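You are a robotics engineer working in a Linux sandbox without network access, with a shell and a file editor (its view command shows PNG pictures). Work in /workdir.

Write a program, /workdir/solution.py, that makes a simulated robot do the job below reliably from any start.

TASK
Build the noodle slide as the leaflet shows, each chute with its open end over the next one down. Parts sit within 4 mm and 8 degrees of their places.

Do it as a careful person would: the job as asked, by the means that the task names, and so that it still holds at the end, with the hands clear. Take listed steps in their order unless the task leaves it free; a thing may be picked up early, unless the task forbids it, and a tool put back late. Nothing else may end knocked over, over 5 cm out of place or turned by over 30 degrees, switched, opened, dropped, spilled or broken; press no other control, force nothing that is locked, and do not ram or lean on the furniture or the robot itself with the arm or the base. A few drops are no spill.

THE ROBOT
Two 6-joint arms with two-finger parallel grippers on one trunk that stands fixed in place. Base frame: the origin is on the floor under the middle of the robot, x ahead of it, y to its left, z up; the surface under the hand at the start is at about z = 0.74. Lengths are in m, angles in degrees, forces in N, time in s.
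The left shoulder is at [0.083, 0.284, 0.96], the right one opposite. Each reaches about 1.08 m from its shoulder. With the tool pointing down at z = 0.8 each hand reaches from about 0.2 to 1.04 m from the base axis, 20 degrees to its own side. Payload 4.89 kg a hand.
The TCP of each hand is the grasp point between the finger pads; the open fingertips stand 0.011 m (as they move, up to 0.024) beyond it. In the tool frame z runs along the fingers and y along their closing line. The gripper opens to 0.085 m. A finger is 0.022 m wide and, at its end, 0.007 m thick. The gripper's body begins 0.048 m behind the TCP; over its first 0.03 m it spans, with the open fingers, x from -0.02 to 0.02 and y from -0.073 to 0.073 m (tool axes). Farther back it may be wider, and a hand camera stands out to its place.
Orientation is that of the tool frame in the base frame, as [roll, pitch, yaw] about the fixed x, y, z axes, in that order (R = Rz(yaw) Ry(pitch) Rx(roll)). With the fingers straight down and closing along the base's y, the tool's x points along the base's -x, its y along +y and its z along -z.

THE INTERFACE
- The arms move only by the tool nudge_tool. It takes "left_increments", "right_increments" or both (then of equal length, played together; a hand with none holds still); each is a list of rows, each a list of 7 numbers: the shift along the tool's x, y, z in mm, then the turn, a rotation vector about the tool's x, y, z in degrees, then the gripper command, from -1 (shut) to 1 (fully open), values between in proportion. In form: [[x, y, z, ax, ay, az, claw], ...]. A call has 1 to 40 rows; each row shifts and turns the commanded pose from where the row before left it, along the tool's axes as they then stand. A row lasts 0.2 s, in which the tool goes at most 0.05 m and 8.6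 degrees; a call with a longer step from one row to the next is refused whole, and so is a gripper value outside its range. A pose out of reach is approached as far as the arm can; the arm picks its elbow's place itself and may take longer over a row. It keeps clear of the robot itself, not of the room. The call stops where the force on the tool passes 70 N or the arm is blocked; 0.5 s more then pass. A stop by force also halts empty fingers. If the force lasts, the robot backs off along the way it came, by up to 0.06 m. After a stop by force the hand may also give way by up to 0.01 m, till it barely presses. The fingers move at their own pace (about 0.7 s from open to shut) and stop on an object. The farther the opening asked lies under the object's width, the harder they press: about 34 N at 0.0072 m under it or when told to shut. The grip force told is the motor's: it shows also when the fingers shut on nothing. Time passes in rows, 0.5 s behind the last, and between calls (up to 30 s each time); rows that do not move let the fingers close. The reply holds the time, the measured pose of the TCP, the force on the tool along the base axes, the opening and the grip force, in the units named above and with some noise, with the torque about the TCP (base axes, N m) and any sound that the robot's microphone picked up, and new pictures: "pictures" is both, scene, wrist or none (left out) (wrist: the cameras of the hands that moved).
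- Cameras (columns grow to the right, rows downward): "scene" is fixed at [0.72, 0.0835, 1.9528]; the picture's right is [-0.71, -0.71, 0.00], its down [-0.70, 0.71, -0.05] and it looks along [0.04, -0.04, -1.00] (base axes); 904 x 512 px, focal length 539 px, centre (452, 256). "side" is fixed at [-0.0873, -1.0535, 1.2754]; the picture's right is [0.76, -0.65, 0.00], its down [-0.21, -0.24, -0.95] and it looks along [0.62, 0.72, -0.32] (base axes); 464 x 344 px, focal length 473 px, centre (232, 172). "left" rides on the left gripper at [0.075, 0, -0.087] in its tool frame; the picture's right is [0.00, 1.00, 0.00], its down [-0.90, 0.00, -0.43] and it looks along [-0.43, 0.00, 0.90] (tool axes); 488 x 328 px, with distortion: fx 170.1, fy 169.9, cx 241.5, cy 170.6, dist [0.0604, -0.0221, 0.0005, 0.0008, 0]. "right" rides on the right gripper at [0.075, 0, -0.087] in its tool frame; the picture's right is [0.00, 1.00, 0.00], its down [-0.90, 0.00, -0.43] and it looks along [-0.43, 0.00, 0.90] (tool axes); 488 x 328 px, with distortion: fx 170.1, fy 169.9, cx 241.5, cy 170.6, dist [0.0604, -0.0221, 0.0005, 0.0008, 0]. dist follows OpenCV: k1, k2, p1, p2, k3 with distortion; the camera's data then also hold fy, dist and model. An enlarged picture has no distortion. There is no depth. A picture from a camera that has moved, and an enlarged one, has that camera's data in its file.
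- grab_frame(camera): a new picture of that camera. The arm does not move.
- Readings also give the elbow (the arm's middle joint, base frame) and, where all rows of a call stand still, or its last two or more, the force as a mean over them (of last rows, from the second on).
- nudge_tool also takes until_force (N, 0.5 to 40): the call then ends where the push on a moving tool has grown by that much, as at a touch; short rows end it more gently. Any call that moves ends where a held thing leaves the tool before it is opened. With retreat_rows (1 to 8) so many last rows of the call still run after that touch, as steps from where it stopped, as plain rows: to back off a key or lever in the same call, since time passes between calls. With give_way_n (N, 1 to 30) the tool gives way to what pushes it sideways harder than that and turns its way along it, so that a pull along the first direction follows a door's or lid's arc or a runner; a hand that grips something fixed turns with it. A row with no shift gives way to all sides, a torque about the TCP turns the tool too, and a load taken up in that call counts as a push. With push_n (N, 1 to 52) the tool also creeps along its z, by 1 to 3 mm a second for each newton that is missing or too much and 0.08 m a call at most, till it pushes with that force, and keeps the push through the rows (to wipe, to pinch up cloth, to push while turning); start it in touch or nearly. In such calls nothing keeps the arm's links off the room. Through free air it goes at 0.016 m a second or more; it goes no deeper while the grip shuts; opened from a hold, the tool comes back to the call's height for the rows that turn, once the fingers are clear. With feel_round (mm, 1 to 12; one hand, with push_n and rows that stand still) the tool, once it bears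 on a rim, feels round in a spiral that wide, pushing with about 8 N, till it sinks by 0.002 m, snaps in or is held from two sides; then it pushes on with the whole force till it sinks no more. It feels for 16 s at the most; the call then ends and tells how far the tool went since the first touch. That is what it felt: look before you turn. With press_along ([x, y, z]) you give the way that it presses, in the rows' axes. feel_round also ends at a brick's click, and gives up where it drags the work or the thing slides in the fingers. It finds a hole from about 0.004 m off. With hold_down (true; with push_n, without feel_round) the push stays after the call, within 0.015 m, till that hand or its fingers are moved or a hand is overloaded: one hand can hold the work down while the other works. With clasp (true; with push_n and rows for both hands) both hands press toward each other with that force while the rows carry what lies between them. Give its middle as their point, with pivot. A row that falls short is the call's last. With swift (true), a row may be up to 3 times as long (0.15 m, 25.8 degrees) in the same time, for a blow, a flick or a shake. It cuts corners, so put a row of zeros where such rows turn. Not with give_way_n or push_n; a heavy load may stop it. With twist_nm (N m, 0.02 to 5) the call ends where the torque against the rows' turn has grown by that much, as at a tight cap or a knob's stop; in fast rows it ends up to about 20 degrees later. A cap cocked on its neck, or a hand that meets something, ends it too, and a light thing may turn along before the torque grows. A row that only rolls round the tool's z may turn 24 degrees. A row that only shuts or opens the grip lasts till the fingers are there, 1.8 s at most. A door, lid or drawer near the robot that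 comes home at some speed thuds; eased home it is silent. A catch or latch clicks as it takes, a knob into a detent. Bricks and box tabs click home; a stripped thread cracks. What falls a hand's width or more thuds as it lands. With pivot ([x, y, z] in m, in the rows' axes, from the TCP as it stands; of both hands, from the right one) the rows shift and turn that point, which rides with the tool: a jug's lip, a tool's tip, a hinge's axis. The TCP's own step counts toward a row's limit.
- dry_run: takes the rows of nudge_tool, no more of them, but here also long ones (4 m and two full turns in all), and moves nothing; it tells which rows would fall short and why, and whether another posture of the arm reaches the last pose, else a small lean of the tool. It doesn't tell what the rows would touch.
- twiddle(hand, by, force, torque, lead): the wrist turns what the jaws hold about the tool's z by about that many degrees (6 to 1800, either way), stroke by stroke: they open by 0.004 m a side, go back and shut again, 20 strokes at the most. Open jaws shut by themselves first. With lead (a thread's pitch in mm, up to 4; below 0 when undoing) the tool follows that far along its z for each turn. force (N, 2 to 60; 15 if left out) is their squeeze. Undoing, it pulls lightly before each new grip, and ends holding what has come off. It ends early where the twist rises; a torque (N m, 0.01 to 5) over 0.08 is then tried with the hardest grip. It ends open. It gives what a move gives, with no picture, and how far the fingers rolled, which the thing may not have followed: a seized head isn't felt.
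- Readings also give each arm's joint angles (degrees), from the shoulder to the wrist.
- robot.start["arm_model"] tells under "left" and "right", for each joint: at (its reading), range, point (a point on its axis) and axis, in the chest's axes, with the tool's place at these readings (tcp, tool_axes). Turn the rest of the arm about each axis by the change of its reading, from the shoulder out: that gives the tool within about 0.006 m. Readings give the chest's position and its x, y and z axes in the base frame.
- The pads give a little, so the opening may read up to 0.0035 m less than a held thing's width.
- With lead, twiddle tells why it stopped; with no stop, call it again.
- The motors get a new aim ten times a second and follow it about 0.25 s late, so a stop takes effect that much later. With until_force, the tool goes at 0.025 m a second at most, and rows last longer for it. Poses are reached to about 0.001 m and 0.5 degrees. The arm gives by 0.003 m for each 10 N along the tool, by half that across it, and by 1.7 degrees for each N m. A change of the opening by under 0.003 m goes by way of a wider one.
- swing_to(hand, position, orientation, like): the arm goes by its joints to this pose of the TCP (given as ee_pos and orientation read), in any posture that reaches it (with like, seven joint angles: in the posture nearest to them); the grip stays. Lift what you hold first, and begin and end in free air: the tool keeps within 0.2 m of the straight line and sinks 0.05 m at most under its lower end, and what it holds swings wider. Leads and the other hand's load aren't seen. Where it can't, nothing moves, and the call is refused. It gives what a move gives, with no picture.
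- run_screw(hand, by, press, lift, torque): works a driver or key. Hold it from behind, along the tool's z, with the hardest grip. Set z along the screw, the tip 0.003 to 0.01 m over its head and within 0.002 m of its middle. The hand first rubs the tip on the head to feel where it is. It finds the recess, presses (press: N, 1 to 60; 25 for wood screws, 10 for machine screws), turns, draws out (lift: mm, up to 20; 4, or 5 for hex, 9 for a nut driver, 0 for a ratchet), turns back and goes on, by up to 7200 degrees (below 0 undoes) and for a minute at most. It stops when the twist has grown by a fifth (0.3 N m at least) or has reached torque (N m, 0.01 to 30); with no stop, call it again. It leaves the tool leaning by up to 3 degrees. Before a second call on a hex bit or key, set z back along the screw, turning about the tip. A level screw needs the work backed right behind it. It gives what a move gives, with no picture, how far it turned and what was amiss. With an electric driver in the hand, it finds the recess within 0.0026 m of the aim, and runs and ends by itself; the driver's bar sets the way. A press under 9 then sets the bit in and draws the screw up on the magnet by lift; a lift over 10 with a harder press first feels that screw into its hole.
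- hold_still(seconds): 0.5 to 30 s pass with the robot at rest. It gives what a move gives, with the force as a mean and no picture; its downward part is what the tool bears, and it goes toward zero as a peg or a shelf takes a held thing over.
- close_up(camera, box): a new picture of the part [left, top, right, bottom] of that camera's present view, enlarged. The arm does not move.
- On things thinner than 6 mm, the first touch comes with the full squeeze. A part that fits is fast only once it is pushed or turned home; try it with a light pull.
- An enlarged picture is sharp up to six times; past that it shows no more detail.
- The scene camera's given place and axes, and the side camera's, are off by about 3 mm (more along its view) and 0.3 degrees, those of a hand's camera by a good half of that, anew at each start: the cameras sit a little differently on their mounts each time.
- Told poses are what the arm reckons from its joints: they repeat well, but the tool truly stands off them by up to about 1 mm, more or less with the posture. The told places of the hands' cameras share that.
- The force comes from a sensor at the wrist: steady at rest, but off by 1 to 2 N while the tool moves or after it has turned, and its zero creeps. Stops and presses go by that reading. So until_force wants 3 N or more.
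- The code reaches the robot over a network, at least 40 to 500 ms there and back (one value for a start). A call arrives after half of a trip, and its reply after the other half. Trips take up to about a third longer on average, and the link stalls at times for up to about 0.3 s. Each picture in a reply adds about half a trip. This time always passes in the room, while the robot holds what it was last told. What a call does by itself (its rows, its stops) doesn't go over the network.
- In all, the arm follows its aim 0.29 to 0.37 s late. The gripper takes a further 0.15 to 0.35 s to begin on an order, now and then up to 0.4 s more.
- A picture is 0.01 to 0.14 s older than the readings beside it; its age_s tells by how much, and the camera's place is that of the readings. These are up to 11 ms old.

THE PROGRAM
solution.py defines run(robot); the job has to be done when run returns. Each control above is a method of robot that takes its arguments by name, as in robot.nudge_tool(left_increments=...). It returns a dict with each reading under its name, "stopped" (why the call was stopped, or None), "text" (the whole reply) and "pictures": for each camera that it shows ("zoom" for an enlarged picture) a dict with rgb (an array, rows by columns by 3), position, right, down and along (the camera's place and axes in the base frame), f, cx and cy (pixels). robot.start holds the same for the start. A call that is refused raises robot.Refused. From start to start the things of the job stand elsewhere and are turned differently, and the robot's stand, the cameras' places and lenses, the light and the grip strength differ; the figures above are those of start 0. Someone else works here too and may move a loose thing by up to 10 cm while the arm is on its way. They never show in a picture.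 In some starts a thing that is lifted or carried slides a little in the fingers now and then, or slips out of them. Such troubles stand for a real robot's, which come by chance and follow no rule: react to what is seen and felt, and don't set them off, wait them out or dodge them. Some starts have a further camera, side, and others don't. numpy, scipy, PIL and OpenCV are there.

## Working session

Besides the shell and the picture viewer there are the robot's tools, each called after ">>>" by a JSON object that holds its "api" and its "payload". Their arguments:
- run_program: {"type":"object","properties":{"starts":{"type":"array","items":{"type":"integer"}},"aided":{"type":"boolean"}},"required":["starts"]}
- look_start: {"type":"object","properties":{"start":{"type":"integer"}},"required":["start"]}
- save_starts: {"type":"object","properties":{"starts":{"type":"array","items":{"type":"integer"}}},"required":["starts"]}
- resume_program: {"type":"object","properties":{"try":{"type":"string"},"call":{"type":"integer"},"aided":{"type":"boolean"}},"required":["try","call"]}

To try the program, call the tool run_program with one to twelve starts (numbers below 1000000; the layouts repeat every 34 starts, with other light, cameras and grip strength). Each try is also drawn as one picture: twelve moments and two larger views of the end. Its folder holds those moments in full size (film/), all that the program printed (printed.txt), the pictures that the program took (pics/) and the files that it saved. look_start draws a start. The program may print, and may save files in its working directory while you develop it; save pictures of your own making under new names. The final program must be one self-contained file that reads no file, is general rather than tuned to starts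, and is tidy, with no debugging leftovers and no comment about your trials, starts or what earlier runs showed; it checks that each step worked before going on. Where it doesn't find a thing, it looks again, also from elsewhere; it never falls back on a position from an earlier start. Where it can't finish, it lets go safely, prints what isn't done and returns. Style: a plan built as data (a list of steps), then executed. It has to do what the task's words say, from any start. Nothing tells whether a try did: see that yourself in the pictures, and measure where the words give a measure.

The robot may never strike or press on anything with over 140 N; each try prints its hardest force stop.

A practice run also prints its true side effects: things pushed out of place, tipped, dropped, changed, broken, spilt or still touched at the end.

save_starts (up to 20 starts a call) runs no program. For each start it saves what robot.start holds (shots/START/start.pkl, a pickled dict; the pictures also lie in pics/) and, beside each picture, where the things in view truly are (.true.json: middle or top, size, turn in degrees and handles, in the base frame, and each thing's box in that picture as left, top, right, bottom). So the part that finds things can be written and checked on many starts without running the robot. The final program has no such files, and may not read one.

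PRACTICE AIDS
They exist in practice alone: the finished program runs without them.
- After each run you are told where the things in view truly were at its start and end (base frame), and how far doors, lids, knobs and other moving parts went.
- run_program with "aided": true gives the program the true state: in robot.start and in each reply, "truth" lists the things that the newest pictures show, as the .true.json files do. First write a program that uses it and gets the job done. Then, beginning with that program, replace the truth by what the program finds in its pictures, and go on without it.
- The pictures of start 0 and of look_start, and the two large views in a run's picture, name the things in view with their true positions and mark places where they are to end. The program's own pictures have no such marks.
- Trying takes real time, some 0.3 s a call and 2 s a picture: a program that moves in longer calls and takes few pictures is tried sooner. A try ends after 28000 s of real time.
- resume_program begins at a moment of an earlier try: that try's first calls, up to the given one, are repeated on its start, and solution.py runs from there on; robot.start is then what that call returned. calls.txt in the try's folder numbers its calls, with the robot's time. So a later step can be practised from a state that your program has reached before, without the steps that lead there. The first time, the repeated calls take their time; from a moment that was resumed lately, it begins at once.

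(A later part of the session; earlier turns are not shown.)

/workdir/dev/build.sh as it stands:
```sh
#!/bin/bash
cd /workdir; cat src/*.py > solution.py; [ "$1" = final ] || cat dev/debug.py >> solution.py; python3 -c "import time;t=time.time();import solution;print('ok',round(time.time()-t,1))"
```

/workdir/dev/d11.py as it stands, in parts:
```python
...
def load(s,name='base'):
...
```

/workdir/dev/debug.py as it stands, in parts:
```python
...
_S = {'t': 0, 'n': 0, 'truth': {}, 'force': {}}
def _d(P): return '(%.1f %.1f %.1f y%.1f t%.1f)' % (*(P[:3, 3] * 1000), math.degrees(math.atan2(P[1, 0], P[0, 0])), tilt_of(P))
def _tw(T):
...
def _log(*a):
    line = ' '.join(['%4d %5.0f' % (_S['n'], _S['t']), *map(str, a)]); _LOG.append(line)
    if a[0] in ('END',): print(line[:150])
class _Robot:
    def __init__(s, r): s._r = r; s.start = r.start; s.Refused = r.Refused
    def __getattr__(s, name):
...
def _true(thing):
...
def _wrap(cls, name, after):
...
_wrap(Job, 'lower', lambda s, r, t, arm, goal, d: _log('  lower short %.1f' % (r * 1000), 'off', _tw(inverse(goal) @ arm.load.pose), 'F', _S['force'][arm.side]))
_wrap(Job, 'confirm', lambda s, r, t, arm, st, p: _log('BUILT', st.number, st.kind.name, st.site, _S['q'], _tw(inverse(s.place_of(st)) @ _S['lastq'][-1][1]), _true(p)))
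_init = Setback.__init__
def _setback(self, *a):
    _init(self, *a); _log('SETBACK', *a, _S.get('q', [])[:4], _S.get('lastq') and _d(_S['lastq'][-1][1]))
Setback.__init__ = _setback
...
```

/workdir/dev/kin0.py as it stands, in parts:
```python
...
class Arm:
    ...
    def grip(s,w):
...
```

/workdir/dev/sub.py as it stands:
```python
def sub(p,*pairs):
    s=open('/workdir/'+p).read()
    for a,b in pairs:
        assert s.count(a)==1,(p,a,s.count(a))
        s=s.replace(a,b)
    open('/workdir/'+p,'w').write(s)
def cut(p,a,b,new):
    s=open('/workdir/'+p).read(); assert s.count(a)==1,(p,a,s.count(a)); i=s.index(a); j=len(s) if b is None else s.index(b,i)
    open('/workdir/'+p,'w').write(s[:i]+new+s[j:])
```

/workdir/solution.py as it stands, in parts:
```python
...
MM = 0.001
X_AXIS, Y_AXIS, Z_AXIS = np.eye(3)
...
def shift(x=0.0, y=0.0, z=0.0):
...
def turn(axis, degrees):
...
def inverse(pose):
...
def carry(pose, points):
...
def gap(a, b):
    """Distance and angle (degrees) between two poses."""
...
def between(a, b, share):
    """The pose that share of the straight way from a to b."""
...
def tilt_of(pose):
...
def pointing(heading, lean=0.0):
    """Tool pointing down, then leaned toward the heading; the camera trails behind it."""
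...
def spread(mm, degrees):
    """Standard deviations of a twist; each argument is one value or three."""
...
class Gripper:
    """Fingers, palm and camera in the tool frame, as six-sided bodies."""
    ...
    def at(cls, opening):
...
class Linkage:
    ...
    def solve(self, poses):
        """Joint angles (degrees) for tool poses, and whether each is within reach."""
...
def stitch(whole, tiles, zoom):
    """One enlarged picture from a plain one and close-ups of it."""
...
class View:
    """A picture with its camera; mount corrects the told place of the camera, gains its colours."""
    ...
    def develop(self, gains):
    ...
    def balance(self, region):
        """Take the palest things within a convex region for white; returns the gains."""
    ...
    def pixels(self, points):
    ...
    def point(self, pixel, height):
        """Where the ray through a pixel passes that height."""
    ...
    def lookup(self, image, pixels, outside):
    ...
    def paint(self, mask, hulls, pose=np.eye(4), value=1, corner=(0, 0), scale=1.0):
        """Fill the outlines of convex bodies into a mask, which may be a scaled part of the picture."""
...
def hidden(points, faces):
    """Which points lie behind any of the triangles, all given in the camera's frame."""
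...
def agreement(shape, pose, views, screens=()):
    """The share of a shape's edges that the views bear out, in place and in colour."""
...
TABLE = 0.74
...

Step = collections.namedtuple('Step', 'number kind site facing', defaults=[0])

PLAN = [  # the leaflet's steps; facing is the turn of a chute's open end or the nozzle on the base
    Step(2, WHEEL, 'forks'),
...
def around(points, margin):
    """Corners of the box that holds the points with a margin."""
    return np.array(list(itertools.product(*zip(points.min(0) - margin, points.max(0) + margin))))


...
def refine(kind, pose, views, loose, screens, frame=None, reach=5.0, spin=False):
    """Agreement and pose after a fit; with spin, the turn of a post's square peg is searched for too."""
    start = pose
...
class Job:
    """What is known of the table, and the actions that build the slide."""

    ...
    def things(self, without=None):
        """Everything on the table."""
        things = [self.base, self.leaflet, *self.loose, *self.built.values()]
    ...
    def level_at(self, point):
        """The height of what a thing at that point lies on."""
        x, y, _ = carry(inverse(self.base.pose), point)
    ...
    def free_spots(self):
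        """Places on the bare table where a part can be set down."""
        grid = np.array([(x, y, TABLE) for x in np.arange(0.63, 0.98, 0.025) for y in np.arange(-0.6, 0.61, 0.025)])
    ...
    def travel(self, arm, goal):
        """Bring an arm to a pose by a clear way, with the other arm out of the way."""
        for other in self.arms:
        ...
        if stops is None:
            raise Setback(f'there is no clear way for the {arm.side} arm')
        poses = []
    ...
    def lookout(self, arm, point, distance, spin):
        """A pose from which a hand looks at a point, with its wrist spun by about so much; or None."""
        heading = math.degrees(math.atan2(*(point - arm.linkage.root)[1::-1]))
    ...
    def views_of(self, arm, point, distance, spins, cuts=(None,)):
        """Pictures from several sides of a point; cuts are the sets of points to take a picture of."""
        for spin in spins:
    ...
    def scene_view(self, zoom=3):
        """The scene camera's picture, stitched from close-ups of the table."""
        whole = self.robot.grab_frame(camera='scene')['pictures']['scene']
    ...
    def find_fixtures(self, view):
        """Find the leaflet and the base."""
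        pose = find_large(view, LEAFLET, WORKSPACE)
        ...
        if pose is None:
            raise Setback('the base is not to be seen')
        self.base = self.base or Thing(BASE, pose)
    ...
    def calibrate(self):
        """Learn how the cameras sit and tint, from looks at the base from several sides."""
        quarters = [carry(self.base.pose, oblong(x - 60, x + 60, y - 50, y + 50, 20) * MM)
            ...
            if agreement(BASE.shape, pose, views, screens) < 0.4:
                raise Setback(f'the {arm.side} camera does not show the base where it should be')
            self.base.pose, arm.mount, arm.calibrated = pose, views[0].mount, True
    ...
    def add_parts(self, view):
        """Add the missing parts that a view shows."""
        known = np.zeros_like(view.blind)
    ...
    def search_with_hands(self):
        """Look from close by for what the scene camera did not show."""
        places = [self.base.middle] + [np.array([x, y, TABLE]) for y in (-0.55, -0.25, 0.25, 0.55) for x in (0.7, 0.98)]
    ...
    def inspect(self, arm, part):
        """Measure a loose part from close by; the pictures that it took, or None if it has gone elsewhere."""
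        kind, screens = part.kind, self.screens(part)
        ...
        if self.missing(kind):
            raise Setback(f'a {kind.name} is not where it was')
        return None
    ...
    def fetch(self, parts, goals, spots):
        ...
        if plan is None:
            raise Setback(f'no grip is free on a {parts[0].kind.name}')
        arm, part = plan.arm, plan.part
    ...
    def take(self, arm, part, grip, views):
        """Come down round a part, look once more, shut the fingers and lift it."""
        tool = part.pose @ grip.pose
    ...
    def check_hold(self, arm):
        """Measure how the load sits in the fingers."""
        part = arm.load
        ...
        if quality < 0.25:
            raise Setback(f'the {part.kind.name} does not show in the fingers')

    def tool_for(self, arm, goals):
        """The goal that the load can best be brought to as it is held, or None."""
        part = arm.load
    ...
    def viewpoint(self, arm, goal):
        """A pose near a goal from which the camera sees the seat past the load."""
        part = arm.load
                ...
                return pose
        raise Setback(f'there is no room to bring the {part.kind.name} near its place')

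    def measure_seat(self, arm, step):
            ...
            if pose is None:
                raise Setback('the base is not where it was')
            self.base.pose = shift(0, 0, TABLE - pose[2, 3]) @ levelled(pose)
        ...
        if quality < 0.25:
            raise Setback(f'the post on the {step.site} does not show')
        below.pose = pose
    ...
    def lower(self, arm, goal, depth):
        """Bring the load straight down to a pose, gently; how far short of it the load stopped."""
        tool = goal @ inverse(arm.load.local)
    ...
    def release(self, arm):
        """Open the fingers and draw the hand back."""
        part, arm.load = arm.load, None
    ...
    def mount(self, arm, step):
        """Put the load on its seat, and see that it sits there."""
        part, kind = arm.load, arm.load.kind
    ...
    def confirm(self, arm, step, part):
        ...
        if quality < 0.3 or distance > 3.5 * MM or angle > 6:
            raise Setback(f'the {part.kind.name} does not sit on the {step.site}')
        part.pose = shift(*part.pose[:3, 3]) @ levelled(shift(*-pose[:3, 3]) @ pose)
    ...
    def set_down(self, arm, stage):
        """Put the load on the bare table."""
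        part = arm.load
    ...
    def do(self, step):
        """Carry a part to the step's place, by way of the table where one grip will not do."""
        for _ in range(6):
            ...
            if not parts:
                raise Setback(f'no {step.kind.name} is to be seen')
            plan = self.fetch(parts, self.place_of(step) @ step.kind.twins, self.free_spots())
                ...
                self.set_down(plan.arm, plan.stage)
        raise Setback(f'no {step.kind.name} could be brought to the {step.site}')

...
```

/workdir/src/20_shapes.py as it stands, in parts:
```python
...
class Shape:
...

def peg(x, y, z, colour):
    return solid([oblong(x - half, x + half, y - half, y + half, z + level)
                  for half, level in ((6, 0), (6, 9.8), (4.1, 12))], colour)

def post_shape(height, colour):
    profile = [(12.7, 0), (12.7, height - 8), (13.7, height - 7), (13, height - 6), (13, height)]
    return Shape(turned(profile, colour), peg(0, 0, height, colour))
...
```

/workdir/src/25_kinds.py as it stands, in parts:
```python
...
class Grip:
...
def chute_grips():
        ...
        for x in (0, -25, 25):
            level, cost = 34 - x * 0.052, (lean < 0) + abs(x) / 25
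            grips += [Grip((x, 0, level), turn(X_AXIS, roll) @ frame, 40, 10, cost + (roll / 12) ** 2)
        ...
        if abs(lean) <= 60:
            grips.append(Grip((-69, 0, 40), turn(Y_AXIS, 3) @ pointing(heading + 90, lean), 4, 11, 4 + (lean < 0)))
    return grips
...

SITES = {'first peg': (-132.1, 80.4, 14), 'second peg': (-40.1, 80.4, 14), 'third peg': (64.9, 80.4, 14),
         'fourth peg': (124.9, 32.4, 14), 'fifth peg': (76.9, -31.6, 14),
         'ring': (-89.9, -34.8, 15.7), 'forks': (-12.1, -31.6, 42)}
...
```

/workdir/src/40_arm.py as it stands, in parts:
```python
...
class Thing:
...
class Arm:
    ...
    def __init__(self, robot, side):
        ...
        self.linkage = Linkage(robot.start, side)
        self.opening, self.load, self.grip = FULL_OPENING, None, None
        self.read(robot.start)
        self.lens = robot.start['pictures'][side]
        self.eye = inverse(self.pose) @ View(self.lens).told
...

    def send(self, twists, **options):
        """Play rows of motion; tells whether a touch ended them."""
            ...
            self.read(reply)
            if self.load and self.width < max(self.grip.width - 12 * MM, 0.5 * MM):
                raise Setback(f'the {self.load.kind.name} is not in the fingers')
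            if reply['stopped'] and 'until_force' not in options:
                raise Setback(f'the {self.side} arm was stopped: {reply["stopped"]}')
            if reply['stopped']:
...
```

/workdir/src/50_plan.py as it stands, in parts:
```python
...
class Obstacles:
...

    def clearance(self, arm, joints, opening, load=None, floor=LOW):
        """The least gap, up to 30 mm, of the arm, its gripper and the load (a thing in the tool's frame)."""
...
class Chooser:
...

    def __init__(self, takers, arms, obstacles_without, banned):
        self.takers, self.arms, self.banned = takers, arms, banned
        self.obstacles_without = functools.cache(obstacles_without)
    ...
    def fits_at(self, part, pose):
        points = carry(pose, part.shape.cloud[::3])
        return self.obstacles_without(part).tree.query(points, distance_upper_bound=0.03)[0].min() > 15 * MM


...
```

View /workdir/dev/o.png

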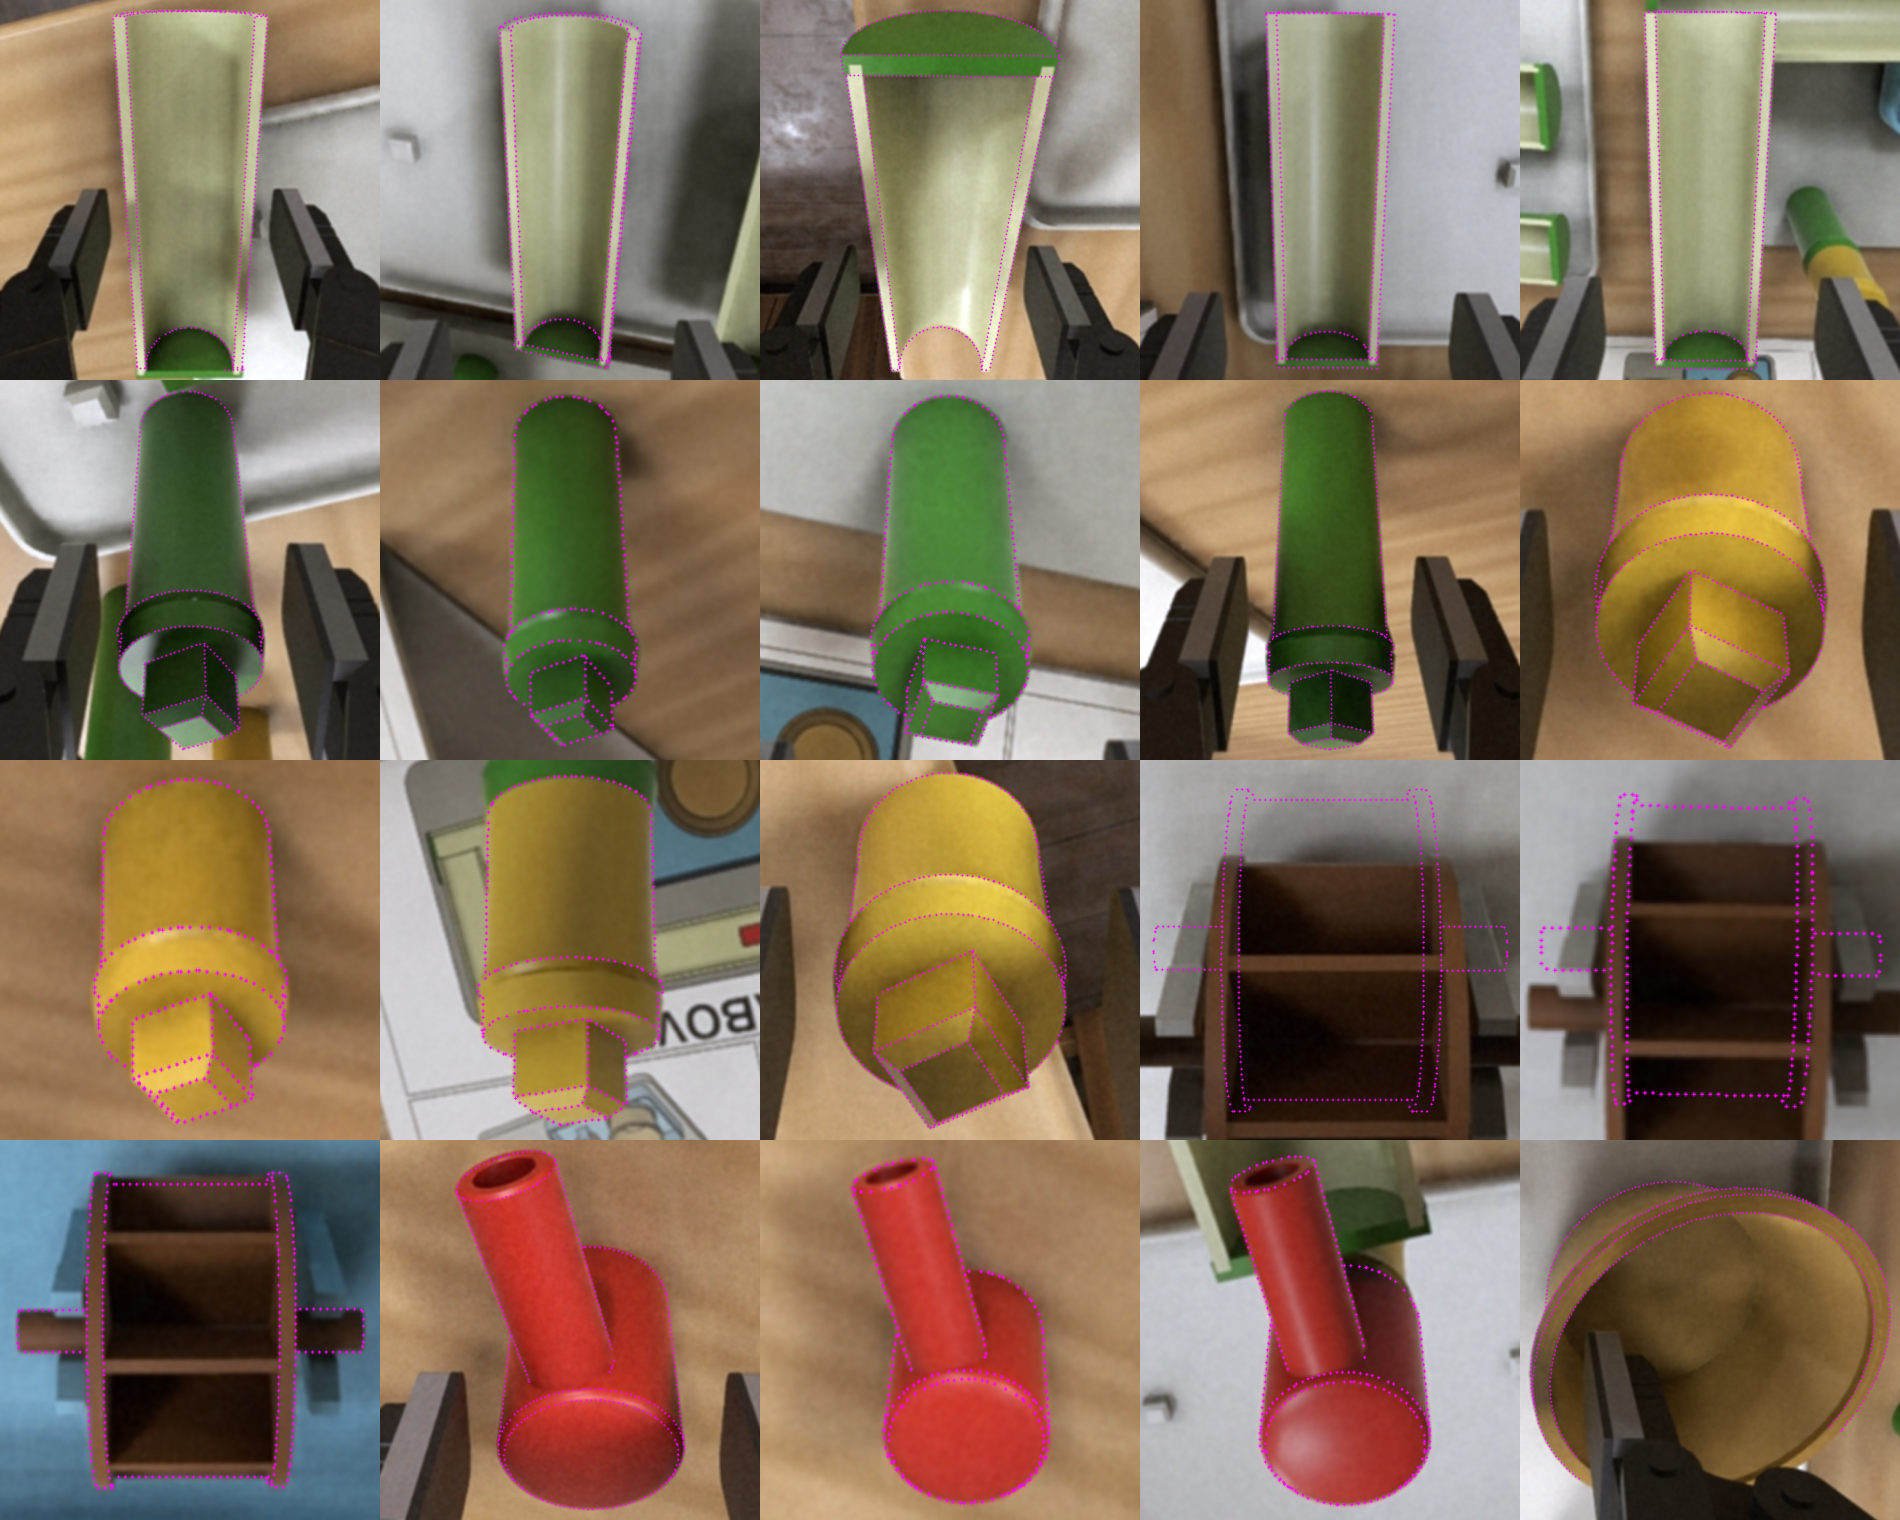

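```bash
cd /workdir; python3 - <<'E'
import sys; sys.path.insert(0,'dev')
from sub import *
sub('src/20_shapes.py',("((6, 0), (6, 9.8), (4.1, 12))","((6, 0), (6, 10), (4, 12))"),
("[(12.7, 0), (12.7, height - 8),","[(12.6, 0), (12.6, height - 8),"),
("""def peg(x, y, z, colour):""","""class Assembly:
    \"\"\"The edges and faces of several placed shapes, to be fitted as one.\"\"\"

    def __init__(self, members):
        shapes = [shape for shape, _ in members]
        firsts = np.cumsum([0] + [len(shape.faces) for shape in shapes])
        self.faces = np.concatenate([carry(pose, shape.faces) for shape, pose in members])
        self.edges = np.concatenate([carry(pose, shape.edges) for shape, pose in members])
        self.normals = np.concatenate([shape.normals @ pose[:3, :3].T for shape, pose in members])
        self.sides = np.concatenate([shape.sides + first for shape, first in zip(shapes, firsts)])
        self.colours = np.concatenate([shape.colours for shape in shapes])
        self.creased = np.concatenate([shape.creased for shape in shapes])
        self.middle = shapes[0].middle


def peg(x, y, z, colour):"""))
sub('src/25_kinds.py',("level, cost = 34 - x * 0.052,","level, cost = 33.5 - x * 0.052,"),("Grip((-69, 0, 40)","Grip((-68.5, 0, 40)"))
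sub('src/40_arm.py',("""            if self.load and self.width < max(self.grip.width - 12 * MM, 0.5 * MM):
                raise Setback(f'the {self.load.kind.name} is not in the fingers')
            if reply['stopped'] and 'until_force' not in options:
""","""            if self.load and not self.holds():
                raise Setback(f'the {self.load.kind.name} is not in the fingers')
            if reply['stopped'] and 'as was asked' not in reply['stopped']:
"""),
("""    def send(self, twists""","""    def holds(self):
        return self.width > max(self.grip.width - 15 * MM, 0.8 * MM)

    def send(self, twists"""),
("self.opening, self.load, self.grip = FULL_OPENING, None, None","self.opening, self.load, self.grip, self.way_out = FULL_OPENING, None, None, None"))
sub('src/50_plan.py',("def __init__(self, takers, arms, obstacles_without, banned):\n        self.takers, self.arms, self.banned = takers, arms, banned","def __init__(self, takers, arms, obstacles_without, is_bare, banned):\n        self.takers, self.arms, self.is_bare, self.banned = takers, arms, is_bare, banned"),
("""        return self.obstacles_without(part).tree.query(points, distance_upper_bound=0.03)[0].min() > 15 * MM
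""","""        return (self.is_bare(points[points[:, 2] < LOW + 3 * MM]).mean() > 0.97
                and self.obstacles_without(part).distance(points) > 15 * MM)
"""),
("""    def clearance(self, arm""","""    def distance(self, points):
        return self.tree.query(points, distance_upper_bound=0.15)[0].min()

    def clearance(self, arm"""))
E
cat > src/60_job.py <<'E'


# ---------------------------------------------------------------- the plan

Step = collections.namedtuple('Step', 'number kind site facing', defaults=[0])

PLAN = [  # the leaflet's steps; facing is the turn of a chute's open end or the nozzle on the base
    Step(2, WHEEL, 'forks'),
    Step(2, CUP, 'ring'),
    Step(3, LONG_POST, 'first peg'),
    Step(3, LONG_POST, 'second peg'),
    Step(3, LONG_POST, 'third peg'),
    Step(3, LONG_POST, 'fourth peg'),
    Step(3, SHORT_POST, 'fifth peg'),
    Step(4, LONG_POST, 'first peg'),
    Step(4, LONG_POST, 'second peg'),
    Step(4, SHORT_POST, 'first peg'),
    Step(4, SHORT_POST, 'third peg'),
    Step(5, CHUTE, 'fifth peg', 180),
    Step(6, CHUTE, 'fourth peg', -90),
    Step(7, CHUTE, 'third peg'),
    Step(8, CHUTE, 'second peg'),
    Step(9, SPOUT, 'first peg')]
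PLAN = [collections.namedtuple('Step', 'number kind site facing index')(*s, k) for k, s in enumerate(PLAN)]

KINDS = list(dict.fromkeys(step.kind for step in PLAN))
WORKSPACE = np.array([(0.55, -0.8), (1.3, 0.8)])
FOREGROUND = oblong(620, 1000, -550, 550, 750) * MM
PEG = Shape(peg(0, 0, 0, DARK))
PATIENCE = 3


def steps_under(step):
    return [s for s in PLAN[:PLAN.index(step)] if s.site == step.site]


def seat_of(step):
    """The pose that the leaflet gives a step's part, in the frame of the base."""
    height = sum(s.kind.height for s in steps_under(step))
    return shift(*np.multiply(SITES[step.site], MM) + height * Z_AXIS) @ turn(Z_AXIS, step.facing)


def faces_of(things):
    return [carry(thing.pose, thing.shape.faces) for thing in things]


def around(points, margin):
    """Corners of the box that holds the points with a margin."""
    return np.array(list(itertools.product(*zip(points.min(0) - margin, points.max(0) + margin))))


def levelled(pose, height=None):
    yaw = math.degrees(math.atan2(pose[1, 0] - pose[0, 1], pose[0, 0] + pose[1, 1]))
    return shift(*pose[:2, 3], pose[2, 3] if height is None else height) @ turn(Z_AXIS, yaw)


def refine(shape, pose, views, loose, screens=(), frame=None, reach=5.0, spin=False):
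    """Agreement and pose after a fit; with spin, the turn of a post's square peg is searched for too."""
    start = pose
    pose = fit(shape, pose, views, loose, frame, screens, reach)
    if spin and shape in (LONG_POST.shape, SHORT_POST.shape):
        twist = max((turn(Z_AXIS, angle) for angle in range(-45, 45, 5)),
                    key=lambda twist: agreement(shape, pose @ twist, views, screens))
        pose = fit(shape, pose @ twist, views, loose, frame, screens, 1.5, prior=start @ twist)
    return Match(agreement(shape, pose, views, screens), pose)


Match = collections.namedtuple('Match', 'quality pose')


def best_of(matches):
    return max(matches, key=lambda match: match.quality)


class Job:
    """What is known of the table, and the actions that build the slide."""

    def __init__(self, robot):
        self.robot = robot
        self.arms = [Arm(robot, 'left'), Arm(robot, 'right')]
        self.base = self.leaflet = self.overview = None
        self.loose, self.built, self.stands = [], {}, []
        self.banned, self.refuted = [], []
        self.scene_mount = np.eye(4)

    # ------------------------------------------------------------ what stands where

    def things(self, without=None):
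        """Everything on the table."""
        things = [self.base, self.leaflet, *self.loose, *self.built.values()]
        things += [] if without and without.kind is WHEEL else self.stands
        return [t for t in things if t and t is not without and t.carrier not in self.arms]

    def screens(self, without):
        return faces_of(t for t in self.things(without) if t not in self.stands)

    def slide(self):
        """The base with what is built on it, and the faces of the other things."""
        members = [(BASE.shape, np.eye(4))] + [(part.shape, part.local) for part in self.built.values()]
        return Assembly(members), faces_of(t for t in self.things() if t in self.loose or t is self.leaflet)

    def to_do(self):
        return [step for step in PLAN if step not in self.built]

    def missing(self, kind):
        return sum(step.kind is kind for step in self.to_do()) - sum(part.kind is kind for part in self.loose)

    def place_of(self, step):
        return self.base.pose @ seat_of(step)

    def on_base(self, point):
        x, y, _ = carry(inverse(self.base.pose), point) / MM
        return abs(x) < 155 and abs(y) < 107

    def level_at(self, point):
        """The height of what a thing at that point lies on."""
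        return TABLE + (15 if self.on_base(point) else 2) * MM

    def is_bare(self, points):
        """Whether the table showed bare under each point."""
        under = self.overview.pixels(points * (1, 1, 0) + TABLE * Z_AXIS)
        return self.overview.lookup(self.overview.labels, under, OTHER) == WOOD

    def free_spots(self):
        """Places on the bare table where a part can be set down."""
        grid = np.array([(x, y, TABLE) for x in np.arange(0.63, 1.0, 0.02) for y in np.arange(-0.66, 0.67, 0.02)])
        return grid[self.is_bare(grid[:, None] + np.r_[circle(25, 0, count=12), circle(12, 0, count=6)] * MM).all(1)]

    # ------------------------------------------------------------ moving

    def travel(self, arm, goal):
        """Bring an arm to a pose by a clear way, with the other arm out of the way."""
        for other in self.arms:
            if other is not arm and goal is not arm.rest:
                self.park(other)
        stops = route(arm, Obstacles(self.things()), goal)
        if stops is None:
            raise Setback(f'there is no clear way for the {arm.side} arm')
        poses = []
        for leg in zip(stops, stops[1:]):
            if np.abs(leg[1] - leg[0]).max() > 0.05:
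                poses += [arm.linkage.place(joints)[0] for joints in sweep(arm, leg, 29 * MM, 7)]
                poses.append(poses[-1])
        arm.follow(poses, pause=2)

    def park(self, arm):
        if gap(arm.pose, arm.rest)[0] > 0.03:
            self.travel(arm, arm.rest)

    def arm_near(self, point):
        return self.arms[int(point[1] < 0)]

    def lookout(self, arm, point, distance, spin):
        """A pose from which a hand looks at a point, with its wrist spun by about so much; or None."""
        heading = math.degrees(math.atan2(*(point - arm.linkage.root)[1::-1]))
        obstacles = Obstacles(self.things())
        for farther, lean, more in itertools.product((0, 0.04, 0.08, 0.12), (15, 30, 45), (0, 20, -20)):
            pose = shift(*point) @ pointing(heading, lean) @ turn(Z_AXIS, spin + more) @ shift(z=-distance - farther)
            if arm.linkage.solve(pose)[0][2] > 25 and obstacles.allow(arm, pose, arm.opening, 20 * MM, arm.load):
                return pose
        return None

    def views_of(self, arm, point, distance, spins, cuts=(None,)):
        """Pictures from several sides of a point; cuts are the sets of points to take a picture of."""
        for spin in spins:
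            pose = self.lookout(arm, point, distance, spin)
            if pose is not None:
                self.travel(arm, pose)
                yield from (arm.look(points, past_load=True) for points in cuts)

    def views_round(self, arm, part):
        """Close pictures of a part from two sides."""
        views = self.views_of(arm, part.middle, 0.09, (80, -80, 150, 0), [around(part.corners, 10 * MM)])
        return list(itertools.islice(views, 2))

    # ------------------------------------------------------------ surveying the table

    def scene_view(self, zoom=3):
        """The scene camera's picture, stitched from close-ups of the table."""
        whole = self.robot.grab_frame(camera='scene')['pictures']['scene']
        plain = View(whole)
        table = plain.paint(np.zeros_like(plain.blind), [oblong(580, 1200, -720, 720, 760) * MM])
        columns, rows = (np.linspace(0, size, zoom + 1).round().astype(int).tolist() for size in plain.size)
        boxes = [[left, top, right, bottom] for left, right in zip(columns, columns[1:])
                 for top, bottom in zip(rows, rows[1:]) if table[top:bottom, left:right].mean() > 0.02]
        tiles = [self.robot.close_up(camera='scene', box=box)['pictures']['zoom'] for box in boxes]
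        view = View(stitch(whole, tiles, zoom), self.scene_mount)
        view.balance(FOREGROUND)
        return view

    def survey(self):
        """Look over the whole table with the arms drawn back, and account for every part."""
        for arm in self.arms:
            self.park(arm)
        begun = all(arm.calibrated for arm in self.arms)
        view = self.overview = self.scene_view()
        self.loose = [part for part in self.loose if self.shows(part, view)]
        self.find_fixtures(view)
        if begun:
            self.audit()
        else:
            self.calibrate()
        self.add_parts(view, self.refuted)
        self.search_with_hands()

    def find_fixtures(self, view):
        """Find the leaflet and the base."""
        pose = find_large(view, LEAFLET, WORKSPACE)
        if pose is not None:
            self.leaflet = Thing(LEAFLET, pose)
        if self.base and self.follow_base([view]):
            return
        pose = find_large(view, BASE, WORKSPACE)
        if pose is None:
            raise Setback('the base is not to be seen')
        self.base = self.base or Thing(BASE, pose)
        self.base.pose = levelled(pose, TABLE)

    def follow_base(self, views):
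        """Fit the slide near its known pose; tells whether it is there."""
        shape, screens = self.slide()
        firm, loose = (refine(shape, levelled(self.base.pose, TABLE), views,
                              spread((mm, mm, 0.2), (0.02, 0.02, mm / 4)), screens, reach=mm + 1.5) for mm in (1, 7))
        quality, pose = loose if loose.quality > firm.quality + 0.05 else firm
        if quality > 0.35:
            self.base.pose = pose
        return quality > 0.35

    def calibrate(self):
        """Learn how the cameras sit and tint, from looks at the base from several sides."""
        quarters = [carry(self.base.pose, oblong(x - 60, x + 60, y - 50, y + 50, 20) * MM)
                    for x in (-95, 95) for y in (-55, 55)]
        loose, screens = spread((10, 10, 0.2), (0.02, 0.02, 2)), self.screens(self.base)
        for arm in self.arms:
            views = list(self.views_of(arm, self.base.middle, 0.13, (-110, 0, 110), [None] + quarters))
            wide = views[::1 + len(quarters)]
            if not views:
                raise Setback(f'the {arm.side} arm cannot look at the base')
            arm.gains = np.median([view.balance(FOREGROUND) for view in wide], axis=0)
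            for view in views:
                view.develop(arm.gains)
            pose = fit(BASE.shape, self.base.pose, wide, loose, screens=screens, reach=14)
            for reach in (6, 2):
                pose = fit(BASE.shape, pose, views, loose, screens=screens, reach=reach, prior=self.base.pose,
                           mount_loose=spread((2, 2, 3), 0.2))
            if agreement(BASE.shape, pose, views, screens) < 0.45:
                raise Setback(f'the {arm.side} camera does not show the base where it should be')
            self.base.pose, arm.mount, arm.calibrated = pose, views[0].mount, True
        view = self.overview
        fit(BASE.shape, self.base.pose, [view], spread(0.01, 0.001), reach=14, mount_loose=spread((3, 3, 5), 0.3))
        self.scene_mount = view.mount
        self.find_fixtures(view)

    def shows(self, part, view):
        """Whether a picture shows a part where it is thought to be."""
        quality, pose = refine(part.shape, part.pose, [view], spread((3, 3, 0.3), (0.3, 0.3, 3)), self.screens(part),
                               reach=3)
        return quality > 0.33 and gap(pose, part.pose)[0] < 5 * MM

    def sits(self, part, views):
        """Whether close pictures show a part on the seat that its pose names."""
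        quality, pose = refine(part.shape, part.pose, views, spread((1.5, 1.5, 3), (1.5, 1.5, 3)), self.screens(part),
                               reach=4)
        distance, angle = gap(pose, part.pose)
        return quality > 0.42 and distance < 3.8 * MM and angle < 6

    def audit(self):
        """Strike out built parts that have left their seats, and count a lost one that fell onto its own."""
        for step, part in reversed(list(self.built.items())):
            covered = any(step in steps_under(other) for other in self.built)
            if not covered and not self.shows(part, self.overview):
                views = self.views_round(self.arm_near(part.middle), part)
                if views and not self.sits(part, views):
                    del self.built[step]
        for step in self.to_do()[:1]:
            part = Thing(step.kind, self.place_of(step))
            if self.missing(step.kind) and self.sits(part, self.views_round(self.arm_near(part.middle), part)):
                self.record(step, part)

    def record(self, step, part):
        part.carrier, part.local = self.base, seat_of(step)
        self.built[step] = part

    def add_parts(self, view, refuted=()):
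        """Add the missing parts that a view shows."""
        known = np.zeros_like(view.blind)
        for thing in self.things():
            if thing is not self.base and thing not in self.stands:
                view.paint(known, thing.shape.hulls, thing.pose)
        found = find_parts(view, [kind for kind in KINDS if self.missing(kind)], WORKSPACE,
                           cv2.dilate(known, np.ones((5, 5))), self.level_at,
                           faces_of([*self.loose, *self.built.values()]))
        for _, kind, pose in sorted(found, key=lambda entry: -entry[0]):
            part = Thing(kind, pose)
            others = Obstacles([*self.loose, *self.built.values()])
            overlap = (others.tree.query(carry(pose, kind.shape.cloud))[0] < 4 * MM).mean()
            tried = any(p.kind is kind and np.linalg.norm(p.middle - part.middle) < 8 * MM for p in refuted)
            if self.missing(kind) and overlap < 0.25 and not tried:
                self.loose.append(part)

    def search_with_hands(self):
        """Look from close by for what the scene camera did not show."""
        places = [self.base.middle] + [np.array([x, y, TABLE]) for y in (-0.55, -0.25, 0.25, 0.55) for x in (0.7, 0.98)]
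        for place in places:
            arm = self.arm_near(place)
            views = self.views_of(arm, place, 0.16, (0, 120 * arm.linkage.sign))
            while any(map(self.missing, KINDS)) and (view := next(views, None)):
                self.add_parts(view)

    # ------------------------------------------------------------ taking a part

    def inspect(self, arm, part):
        """Measure a loose part from close by; the pictures that it took, or None if it has gone elsewhere."""
        kind, screens = part.kind, self.screens(part)
        view = arm.look(around(part.corners, 8 * MM))
        views, unknown = [view], view.blind.copy()
        for other in self.things(part):
            if other.kind.colours == kind.colours and other not in self.stands:
                view.paint(unknown, other.shape.hulls, other.pose)
        _, _, guess = explain(view, [kind], view.pixels(part.middle), np.ones_like(unknown), unknown,
                              self.level_at(part.middle), screens)
        starts = [part.pose] + ([] if guess is None else [guess])
        quality, pose = best_of(refine(part.shape, start, views, spread((8, 8, 3), (tilt, tilt, 10)), screens, spin=True)
                                for start in starts for tilt in [0.15 if tilt_of(start) < 2 else 5])
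        if quality > 0.25 and (quality < 0.55 or tilt_of(pose) > 2):
            views += self.views_round(arm, part)
            quality, pose = best_of(refine(part.shape, start, views, spread(10, 15), screens, reach=8, spin=True)
                                    for start in [pose] + starts)
        if quality > 0.4:
            part.pose = pose
            return views
        self.loose.remove(part)
        self.refuted.append(part)
        self.add_parts(arm.look())
        if self.missing(kind):
            raise Setback(f'a {kind.name} is not where it was')
        return None

    def choose(self, parts, goals, arms, spots):
        """The next carry for one of the parts: to a goal if one can be made, else to one of the spots."""
        chooser = Chooser(arms, self.arms, lambda part: Obstacles(self.things(part)), self.is_bare, self.banned)
        direct = None if goals is None else chooser.direct(parts, goals)
        return direct or next(filter(None, (chooser.relayed(part, goals, spots) for part in parts)), None)

    def fetch(self, plan, goals, spots):
        """Go to the part of a planned carry and take it up; the carry as it then stands, or None."""
        arm, part = plan.arm, plan.part
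        arm.opening = plan.grip.opening
        self.travel(arm, part.pose @ plan.grip.pose @ BACKED_OFF)
        views = self.inspect(arm, part)
        plan = views and self.choose([part], goals, [arm], spots)
        if plan:
            self.take(arm, part, plan.grip, views)
        return plan

    def take(self, arm, part, grip, views):
        """Come down round a part, look once more, shut the fingers and lift it."""
        tool, name = part.pose @ grip.pose, part.kind.name
        self.banned.append(tool)
        arm.opening = grip.opening
        self.travel(arm, tool @ BACKED_OFF)
        arm.way_out = arm.pose
        arm.follow([tool @ shift(z=-35 * MM)], 10 * MM, 0)
        if arm.follow([tool @ shift(z=-6 * MM)], 4 * MM, 2, until_force=6):
            raise Setback(f'the fingers met something near the {name}')
        view, screens = arm.look(part.corners), self.screens(part)
        tilt = 0.15 if tilt_of(part.pose) < 1 else 3
        pose = fit(part.shape, part.pose, views + [view], spread(3, (tilt, tilt, 3)), screens=screens, reach=3)
        if agreement(part.shape, pose, [view], screens) < 0.3:
            raise Setback(f'the {name} is not between the fingers')
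        part.pose = pose
        if arm.follow([pose @ grip.pose], 2 * MM, 2, until_force=6):
            raise Setback(f'the fingers met something near the {name}')
        arm.set_opening(0)
        if abs(arm.width - grip.width) > 6 * MM or arm.width < 0.8 * MM:
            raise Setback(f'the fingers did not shut on the {name} as they should')
        if part.kind is WHEEL and not self.stands:
            self.stands.append(Thing(WHEEL, pose))
        part.ride_on(arm)
        part.local = shift(y=-(part.local @ grip.pose)[1, 3]) @ part.local
        arm.load, arm.grip, arm.way_out = part, grip, None
        arm.follow([shift(z=part.kind.depth + 15 * MM) @ arm.pose], 6 * MM)
        self.banned.pop()

    # ------------------------------------------------------------ placing a part

    def check_hold(self, arm):
        """Measure how the load sits in the fingers."""
        part = arm.load
        views = [arm.look(around(part.corners, 2 * MM))]
        pads, slipped = arm.pose @ shift(z=12 * MM), spread((5, 1, 5), (4, 8, 6))
        firm = refine(part.shape, part.pose, views, spread((0.7, 0.4, 0.7), (0.7, 0.7, 2)), (), pads, 2.5)
        loose = refine(part.shape, part.pose, views, slipped, (), pads, 6)
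        if max(firm.quality, loose.quality) < 0.55:
            starts = [pads @ shift(x * MM, 0, z * MM) @ turn(Y_AXIS, angle) @ inverse(pads) @ part.pose
                      for x, z, angle in itertools.product((-8, 0, 8), (0, 10), (-25, 0, 25))]
            loose = best_of([loose] + [refine(part.shape, start, views, slipped, (), pads, 6, True) for start in starts])
        quality, pose = loose if loose.quality > firm.quality + 0.04 else firm
        if quality < 0.3:
            raise Setback(f'the {part.kind.name} does not show in the fingers')
        part.pose = pose

    def handiest(self, arm, goals):
        """The goal that the load can best be brought to as it is held, or None."""
        part = arm.load
        tools = goals @ inverse(part.local)
        costs = awkwardness(arm, tools, part.kind.depth + 15 * MM)
        costs += np.abs(arm.linkage.solve(tools)[0] - arm.linkage.solve(arm.pose)[0]).max(1) / 250
        obstacles = Obstacles(self.things(part))
        for k in np.argsort(costs)[:np.isfinite(costs).sum()]:
            if all(obstacles.allow(arm, tools[k] @ shift(z=-back * MM), arm.grip.opening, MM, floor=TABLE)
                   for back in (0, 25, 50, 75)):
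                return goals[k]
        return None

    def goal_on(self, arm, seat):
        goal = self.handiest(arm, seat @ arm.load.kind.twins)
        if goal is None:
            raise Setback(f'the {arm.load.kind.name} cannot be put in place as it is held')
        return goal

    def viewpoint(self, arm, goal):
        """A pose near a goal from which the camera sees the seat past the load."""
        part = arm.load
        tool = goal @ inverse(part.local)
        marks = carry(goal, np.r_[circle(9, 12, count=8), circle(15, 0, count=8)] * MM)
        held = carry(inverse(arm.eye), np.concatenate([Gripper.at(arm.width).faces, carry(part.local, part.shape.faces)]))
        others = faces_of(t for t in (*self.built.values(), self.leaflet)
                          if t and np.linalg.norm(t.pose[:2, 3] - goal[:2, 3]) > 10 * MM)
        others = np.concatenate(others + [held[:0]])
        options = []
        for rise, aside, heading in itertools.product((18, 35, 55), (15, 30, 45, 65), range(0, 360, 30)):
            pose = shift(*carry(turn(Z_AXIS, heading), np.array([aside, 0, rise]) * MM)) @ shift(z=part.kind.depth) @ tool
            seen = carry(inverse(pose @ arm.eye), marks)
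            lost = hidden(seen, np.concatenate([held, carry(inverse(pose @ arm.eye), others)]))
            lost |= (np.abs(seen[:, :2]) > seen[:, 2:] * (1.2, 0.85)).any(1)
            options.append((300 * lost.mean() + aside + 0.7 * rise, len(options), pose))
        obstacles = Obstacles(self.things())
        for *_, pose in sorted(options):
            if obstacles.allow(arm, pose, arm.width, 10 * MM, part):
                return pose
        raise Setback(f'there is no room to bring the {part.kind.name} near its place')

    def measure_seat(self, arm, step):
        """The pose that a step's part is to take, as this hand's camera sees it."""
        if not self.follow_base([arm.look(past_load=True)]):
            raise Setback('the base is not where it was')
        seat, under = self.place_of(step), steps_under(step)
        if step.site not in PEGS:
            return seat
        views = [arm.look(carry(seat, around(PEG.corners, 14 * MM)), past_load=True)]
        if not under:
            return fit(PEG, seat, views, spread((0.7, 0.7, 0.01), 0.01), screens=self.screens(self.base), reach=2)
        post = self.built[under[-1]]
        quality, pose = refine(post.shape, post.pose, views, spread((1.5, 1.5, 0.02), (0.1, 0.1, 2)),
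                               self.screens(post), reach=3)
        if quality < 0.3:
            raise Setback(f'the post on the {step.site} does not show')
        top = levelled(pose @ shift(z=post.kind.height)) @ turn(Z_AXIS, step.facing)
        return between(top, shift(*(top - seat)[:3, 3]) @ seat, 0.6)

    def lower(self, arm, goal, depth):
        """Bring the load straight down to a pose, gently; how far short of it the load stopped."""
        tool = goal @ inverse(arm.load.local)
        if not any(arm.follow([shift(z=depth + above * MM) @ tool], 4 * MM, 2, until_force=5) for above in (8, 4, 1.5)):
            for force in (5, 8):
                arm.follow([shift(z=-1 * MM) @ tool], 1.5 * MM, 2, until_force=force)
                if not 2 * MM < arm.load.pose[2, 3] - goal[2, 3] < depth - 3 * MM:
                    break
        return arm.load.pose[2, 3] - goal[2, 3]

    def release(self, arm):
        """Open the fingers and draw the hand back."""
        arm.load.ride_on(None)
        arm.load, arm.way_out = None, arm.pose @ BACKED_OFF
        self.withdraw(arm)

    def withdraw(self, arm):
        arm.set_opening(min(max(arm.opening, arm.width + 12 * MM * (arm.opening == 0)), FULL_OPENING))
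        way_out, arm.way_out = arm.way_out, None
        arm.follow([between(arm.pose, way_out, 0.4)], 6 * MM, 0)
        arm.follow([way_out], 12 * MM, 2)

    def mount(self, arm, step):
        """Put the load on its seat, and see that it sits there."""
        part, depth = arm.load, arm.load.kind.depth
        for offsets in ([(0, 0)], [(0, 0)], circle(2, 0, count=6)[:, :2]):
            self.travel(arm, self.viewpoint(arm, self.goal_on(arm, self.place_of(step))))
            seat = self.measure_seat(arm, step)
            self.check_hold(arm)
            goal = self.goal_on(arm, seat)
            above = shift(z=depth + 15 * MM) @ goal @ inverse(part.local)
            self.travel(arm, above)
            if any(self.lower(arm, shift(x * MM, y * MM) @ goal, depth) < 2.8 * MM for x, y in offsets):
                self.release(arm)
                part.pose = seat
                return self.confirm(arm, step, part)
            arm.follow([above], 5 * MM)
        raise Setback(f'the {part.kind.name} does not go onto the {step.site}')

    def confirm(self, arm, step, part):
        """Count a part as built if pictures show it on its seat."""
        views = [arm.look(around(part.corners, 4 * MM))]
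        if not self.sits(part, views) and not self.sits(part, views + self.views_round(arm, part)):
            raise Setback(f'the {part.kind.name} does not sit on the {step.site}')
        self.loose.remove(part)
        self.record(step, part)

    def set_down(self, arm, stage):
        """Put the load on the bare table."""
        part = arm.load
        self.travel(arm, shift(z=30 * MM) @ stage @ inverse(part.local))
        self.check_hold(arm)
        if self.lower(arm, stage, 0) > 5 * MM:
            raise Setback(f'the {part.kind.name} met something on its way down')
        self.release(arm)
        part.pose = stage

    # ------------------------------------------------------------ the steps

    def do(self, step):
        """Carry a part to the step's place, by way of the table where one grip will not do."""
        for _ in range(8):
            parts = [part for part in self.loose if part.kind is step.kind]
            if not parts:
                raise Setback(f'no {step.kind.name} is to be seen')
            goals, spots = self.place_of(step) @ step.kind.twins, self.free_spots()
            plan = self.choose(parts, goals, self.arms, spots)
            if plan is None:
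                self.make_room(parts, goals[0])
            elif plan := self.fetch(plan, goals, spots):
                if plan.stage is None:
                    return self.mount(plan.arm, step)
                self.set_down(plan.arm, plan.stage)
        raise Setback(f'no {step.kind.name} could be brought to the {step.site}')

    def make_room(self, parts, goal):
        """Move away a loose part that stands close to the wanted parts or to their goal."""
        wanted = np.concatenate([part.corners for part in parts] + [carry(goal, parts[0].shape.corners)])
        gaps = {part: Obstacles([part]).distance(wanted) for part in self.loose if part not in parts}
        if not any(self.move_aside(part) for part in sorted(gaps, key=gaps.get) if gaps[part] < 0.07):
            raise Setback(f'no grip is free on a {parts[0].kind.name}')

    def still_to_come(self):
        return [Thing(step.kind, self.place_of(step)) for step in self.to_do()]

    def clear_round_slide(self):
        """Move out the loose parts that lie on the base or that the growing slide would shut in."""
        later = Obstacles([t for t in self.things() if t not in self.loose + self.stands] + self.still_to_come()[:-1])
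        chooser = Chooser(self.arms, self.arms, lambda part: later, self.is_bare, ())
        for part in [part for part in self.loose if self.on_base(part.middle) or not chooser.is_handy(part)]:
            self.move_aside(part)

    def move_aside(self, part):
        """Put a part on an open spot if a way can be found; tells whether one was."""
        spots = self.free_spots()
        slide = Obstacles([t for t in self.things() if t not in self.loose + self.stands] + self.still_to_come())
        room = np.minimum(slide.tree.query(spots)[0] - 0.03, Obstacles(self.loose).tree.query(spots)[0])
        spots = spots[room >= min(0.06, np.percentile(room, 80))] if len(spots) else spots
        plan = part in self.loose and self.choose([part], None, self.arms, spots)
        if plan and (taken := self.fetch(plan, None, spots)):
            self.set_down(taken.arm, taken.stage)
        return bool(plan)

    def put_away(self, arm):
        """Set the load on a free spot: upright if it can be, else as it hangs."""
        part = arm.load
        arm.follow([shift(z=part.kind.depth + 10 * MM) @ arm.pose], 5 * MM)
        spots = sorted(self.free_spots(), key=lambda spot: np.linalg.norm(spot - part.middle))
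        chooser = Chooser([arm], self.arms, lambda part: Obstacles(self.things(part)), self.is_bare, ())
        for rest in (part.kind.rests[0], part.pose):
            low = carry(rest, part.shape.corners)[:, 2].min()
            centred = shift(*-carry(rest, part.shape.middle)[:2], -low) @ rest
            for spot in spots[::3]:
                stages = [shift(*spot) @ spin @ centred for spin in turns(Z_AXIS, 30)]
                stages = np.array([stage for stage in stages if chooser.fits_at(part, stage)])
                stage = self.handiest(arm, stages) if len(stages) else None
                if stage is not None:
                    self.travel(arm, shift(z=45 * MM) @ stage @ inverse(part.local))
                    arm.follow([shift(z=-20 * MM) @ stage @ inverse(part.local)], 3 * MM, 2, until_force=4)
                    return self.release(arm)
        raise Setback(f'there is no free spot for the {part.kind.name}')

    def free_hands(self):
        """After a setback, set down what is held and draw the hands out from among the parts."""
        for arm in self.arms:
            if arm.load and arm.holds():
                self.put_away(arm)
            elif arm.load:
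                self.loose.remove(arm.load)
                arm.load = None
                arm.follow([shift(z=20 * MM) @ arm.pose], 6 * MM)
            elif arm.way_out is not None:
                self.withdraw(arm)

    def round(self):
        """Take stock and build what is left; tells whether the slide was found complete."""
        self.free_hands()
        self.survey()
        steps = self.to_do()
        if steps:
            self.clear_round_slide()
        for step in steps:
            self.do(step)
        return not steps


def run(robot):
    job = Job(robot)
    most, vain = 0, 0
    while vain < PATIENCE:
        try:
            if job.round():
                break
        except (Setback, robot.Refused) as setback:
            print('Setback:', setback)
        most, vain = (len(job.built), 0) if len(job.built) > most else (most, vain + 1)
    for action in (job.free_hands, *(functools.partial(job.park, arm) for arm in job.arms)):
        try:
            action()
        except (Setback, robot.Refused) as setback:
            print('Could not draw back:', setback)
    for step in job.to_do():
        print(f'Not done: the {step.kind.name} on the {step.site} (step {step.number})')
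E
python3 - <<'E'
import sys; sys.path.insert(0,'/workdir/dev')
from sub import *
sub('src/60_job.py',("PLAN = [collections.namedtuple('Step', 'number kind site facing index')(*s, k) for k, s in enumerate(PLAN)]\n",""))
sub('dev/debug.py',("_wrap(Job, 'confirm', lambda s, r, t, arm, st, p: _log('BUILT', st.number, st.kind.name, st.site, _S['q'], _tw(inverse(s.place_of(st)) @ _S['lastq'][-1][1]), _true(p)))",
"_wrap(Job, 'confirm', lambda s, r, t, arm, st, p: _log('BUILT', st.number, st.kind.name, st.site, _S['q'], _tw(inverse(s.place_of(st)) @ _S['lastq'][-1][1]), _true(p)))\n_wrap(Job, 'audit', lambda s, r, t: _log('audit', _S['q'], len(s.built)))\n_wrap(Job, 'put_away', lambda s, r, t, arm: _log('put away'))\n_wrap(Job, 'set_down', lambda s, r, t, arm, st: _log('  set down', _d(st)))"),
("    if a[0] in ('END',): print(line[:150])","    if a[0] in ('END',): print(line[:150])\n    open('log.txt', 'a').write(line + '\\n')"))
E
dev/build.sh; python3 - <<'E'
import sys; sys.path.insert(0,'/workdir')
import solution as s
print(len(set(s.PLAN)))
E
```

```text
ok 0.6
16
```

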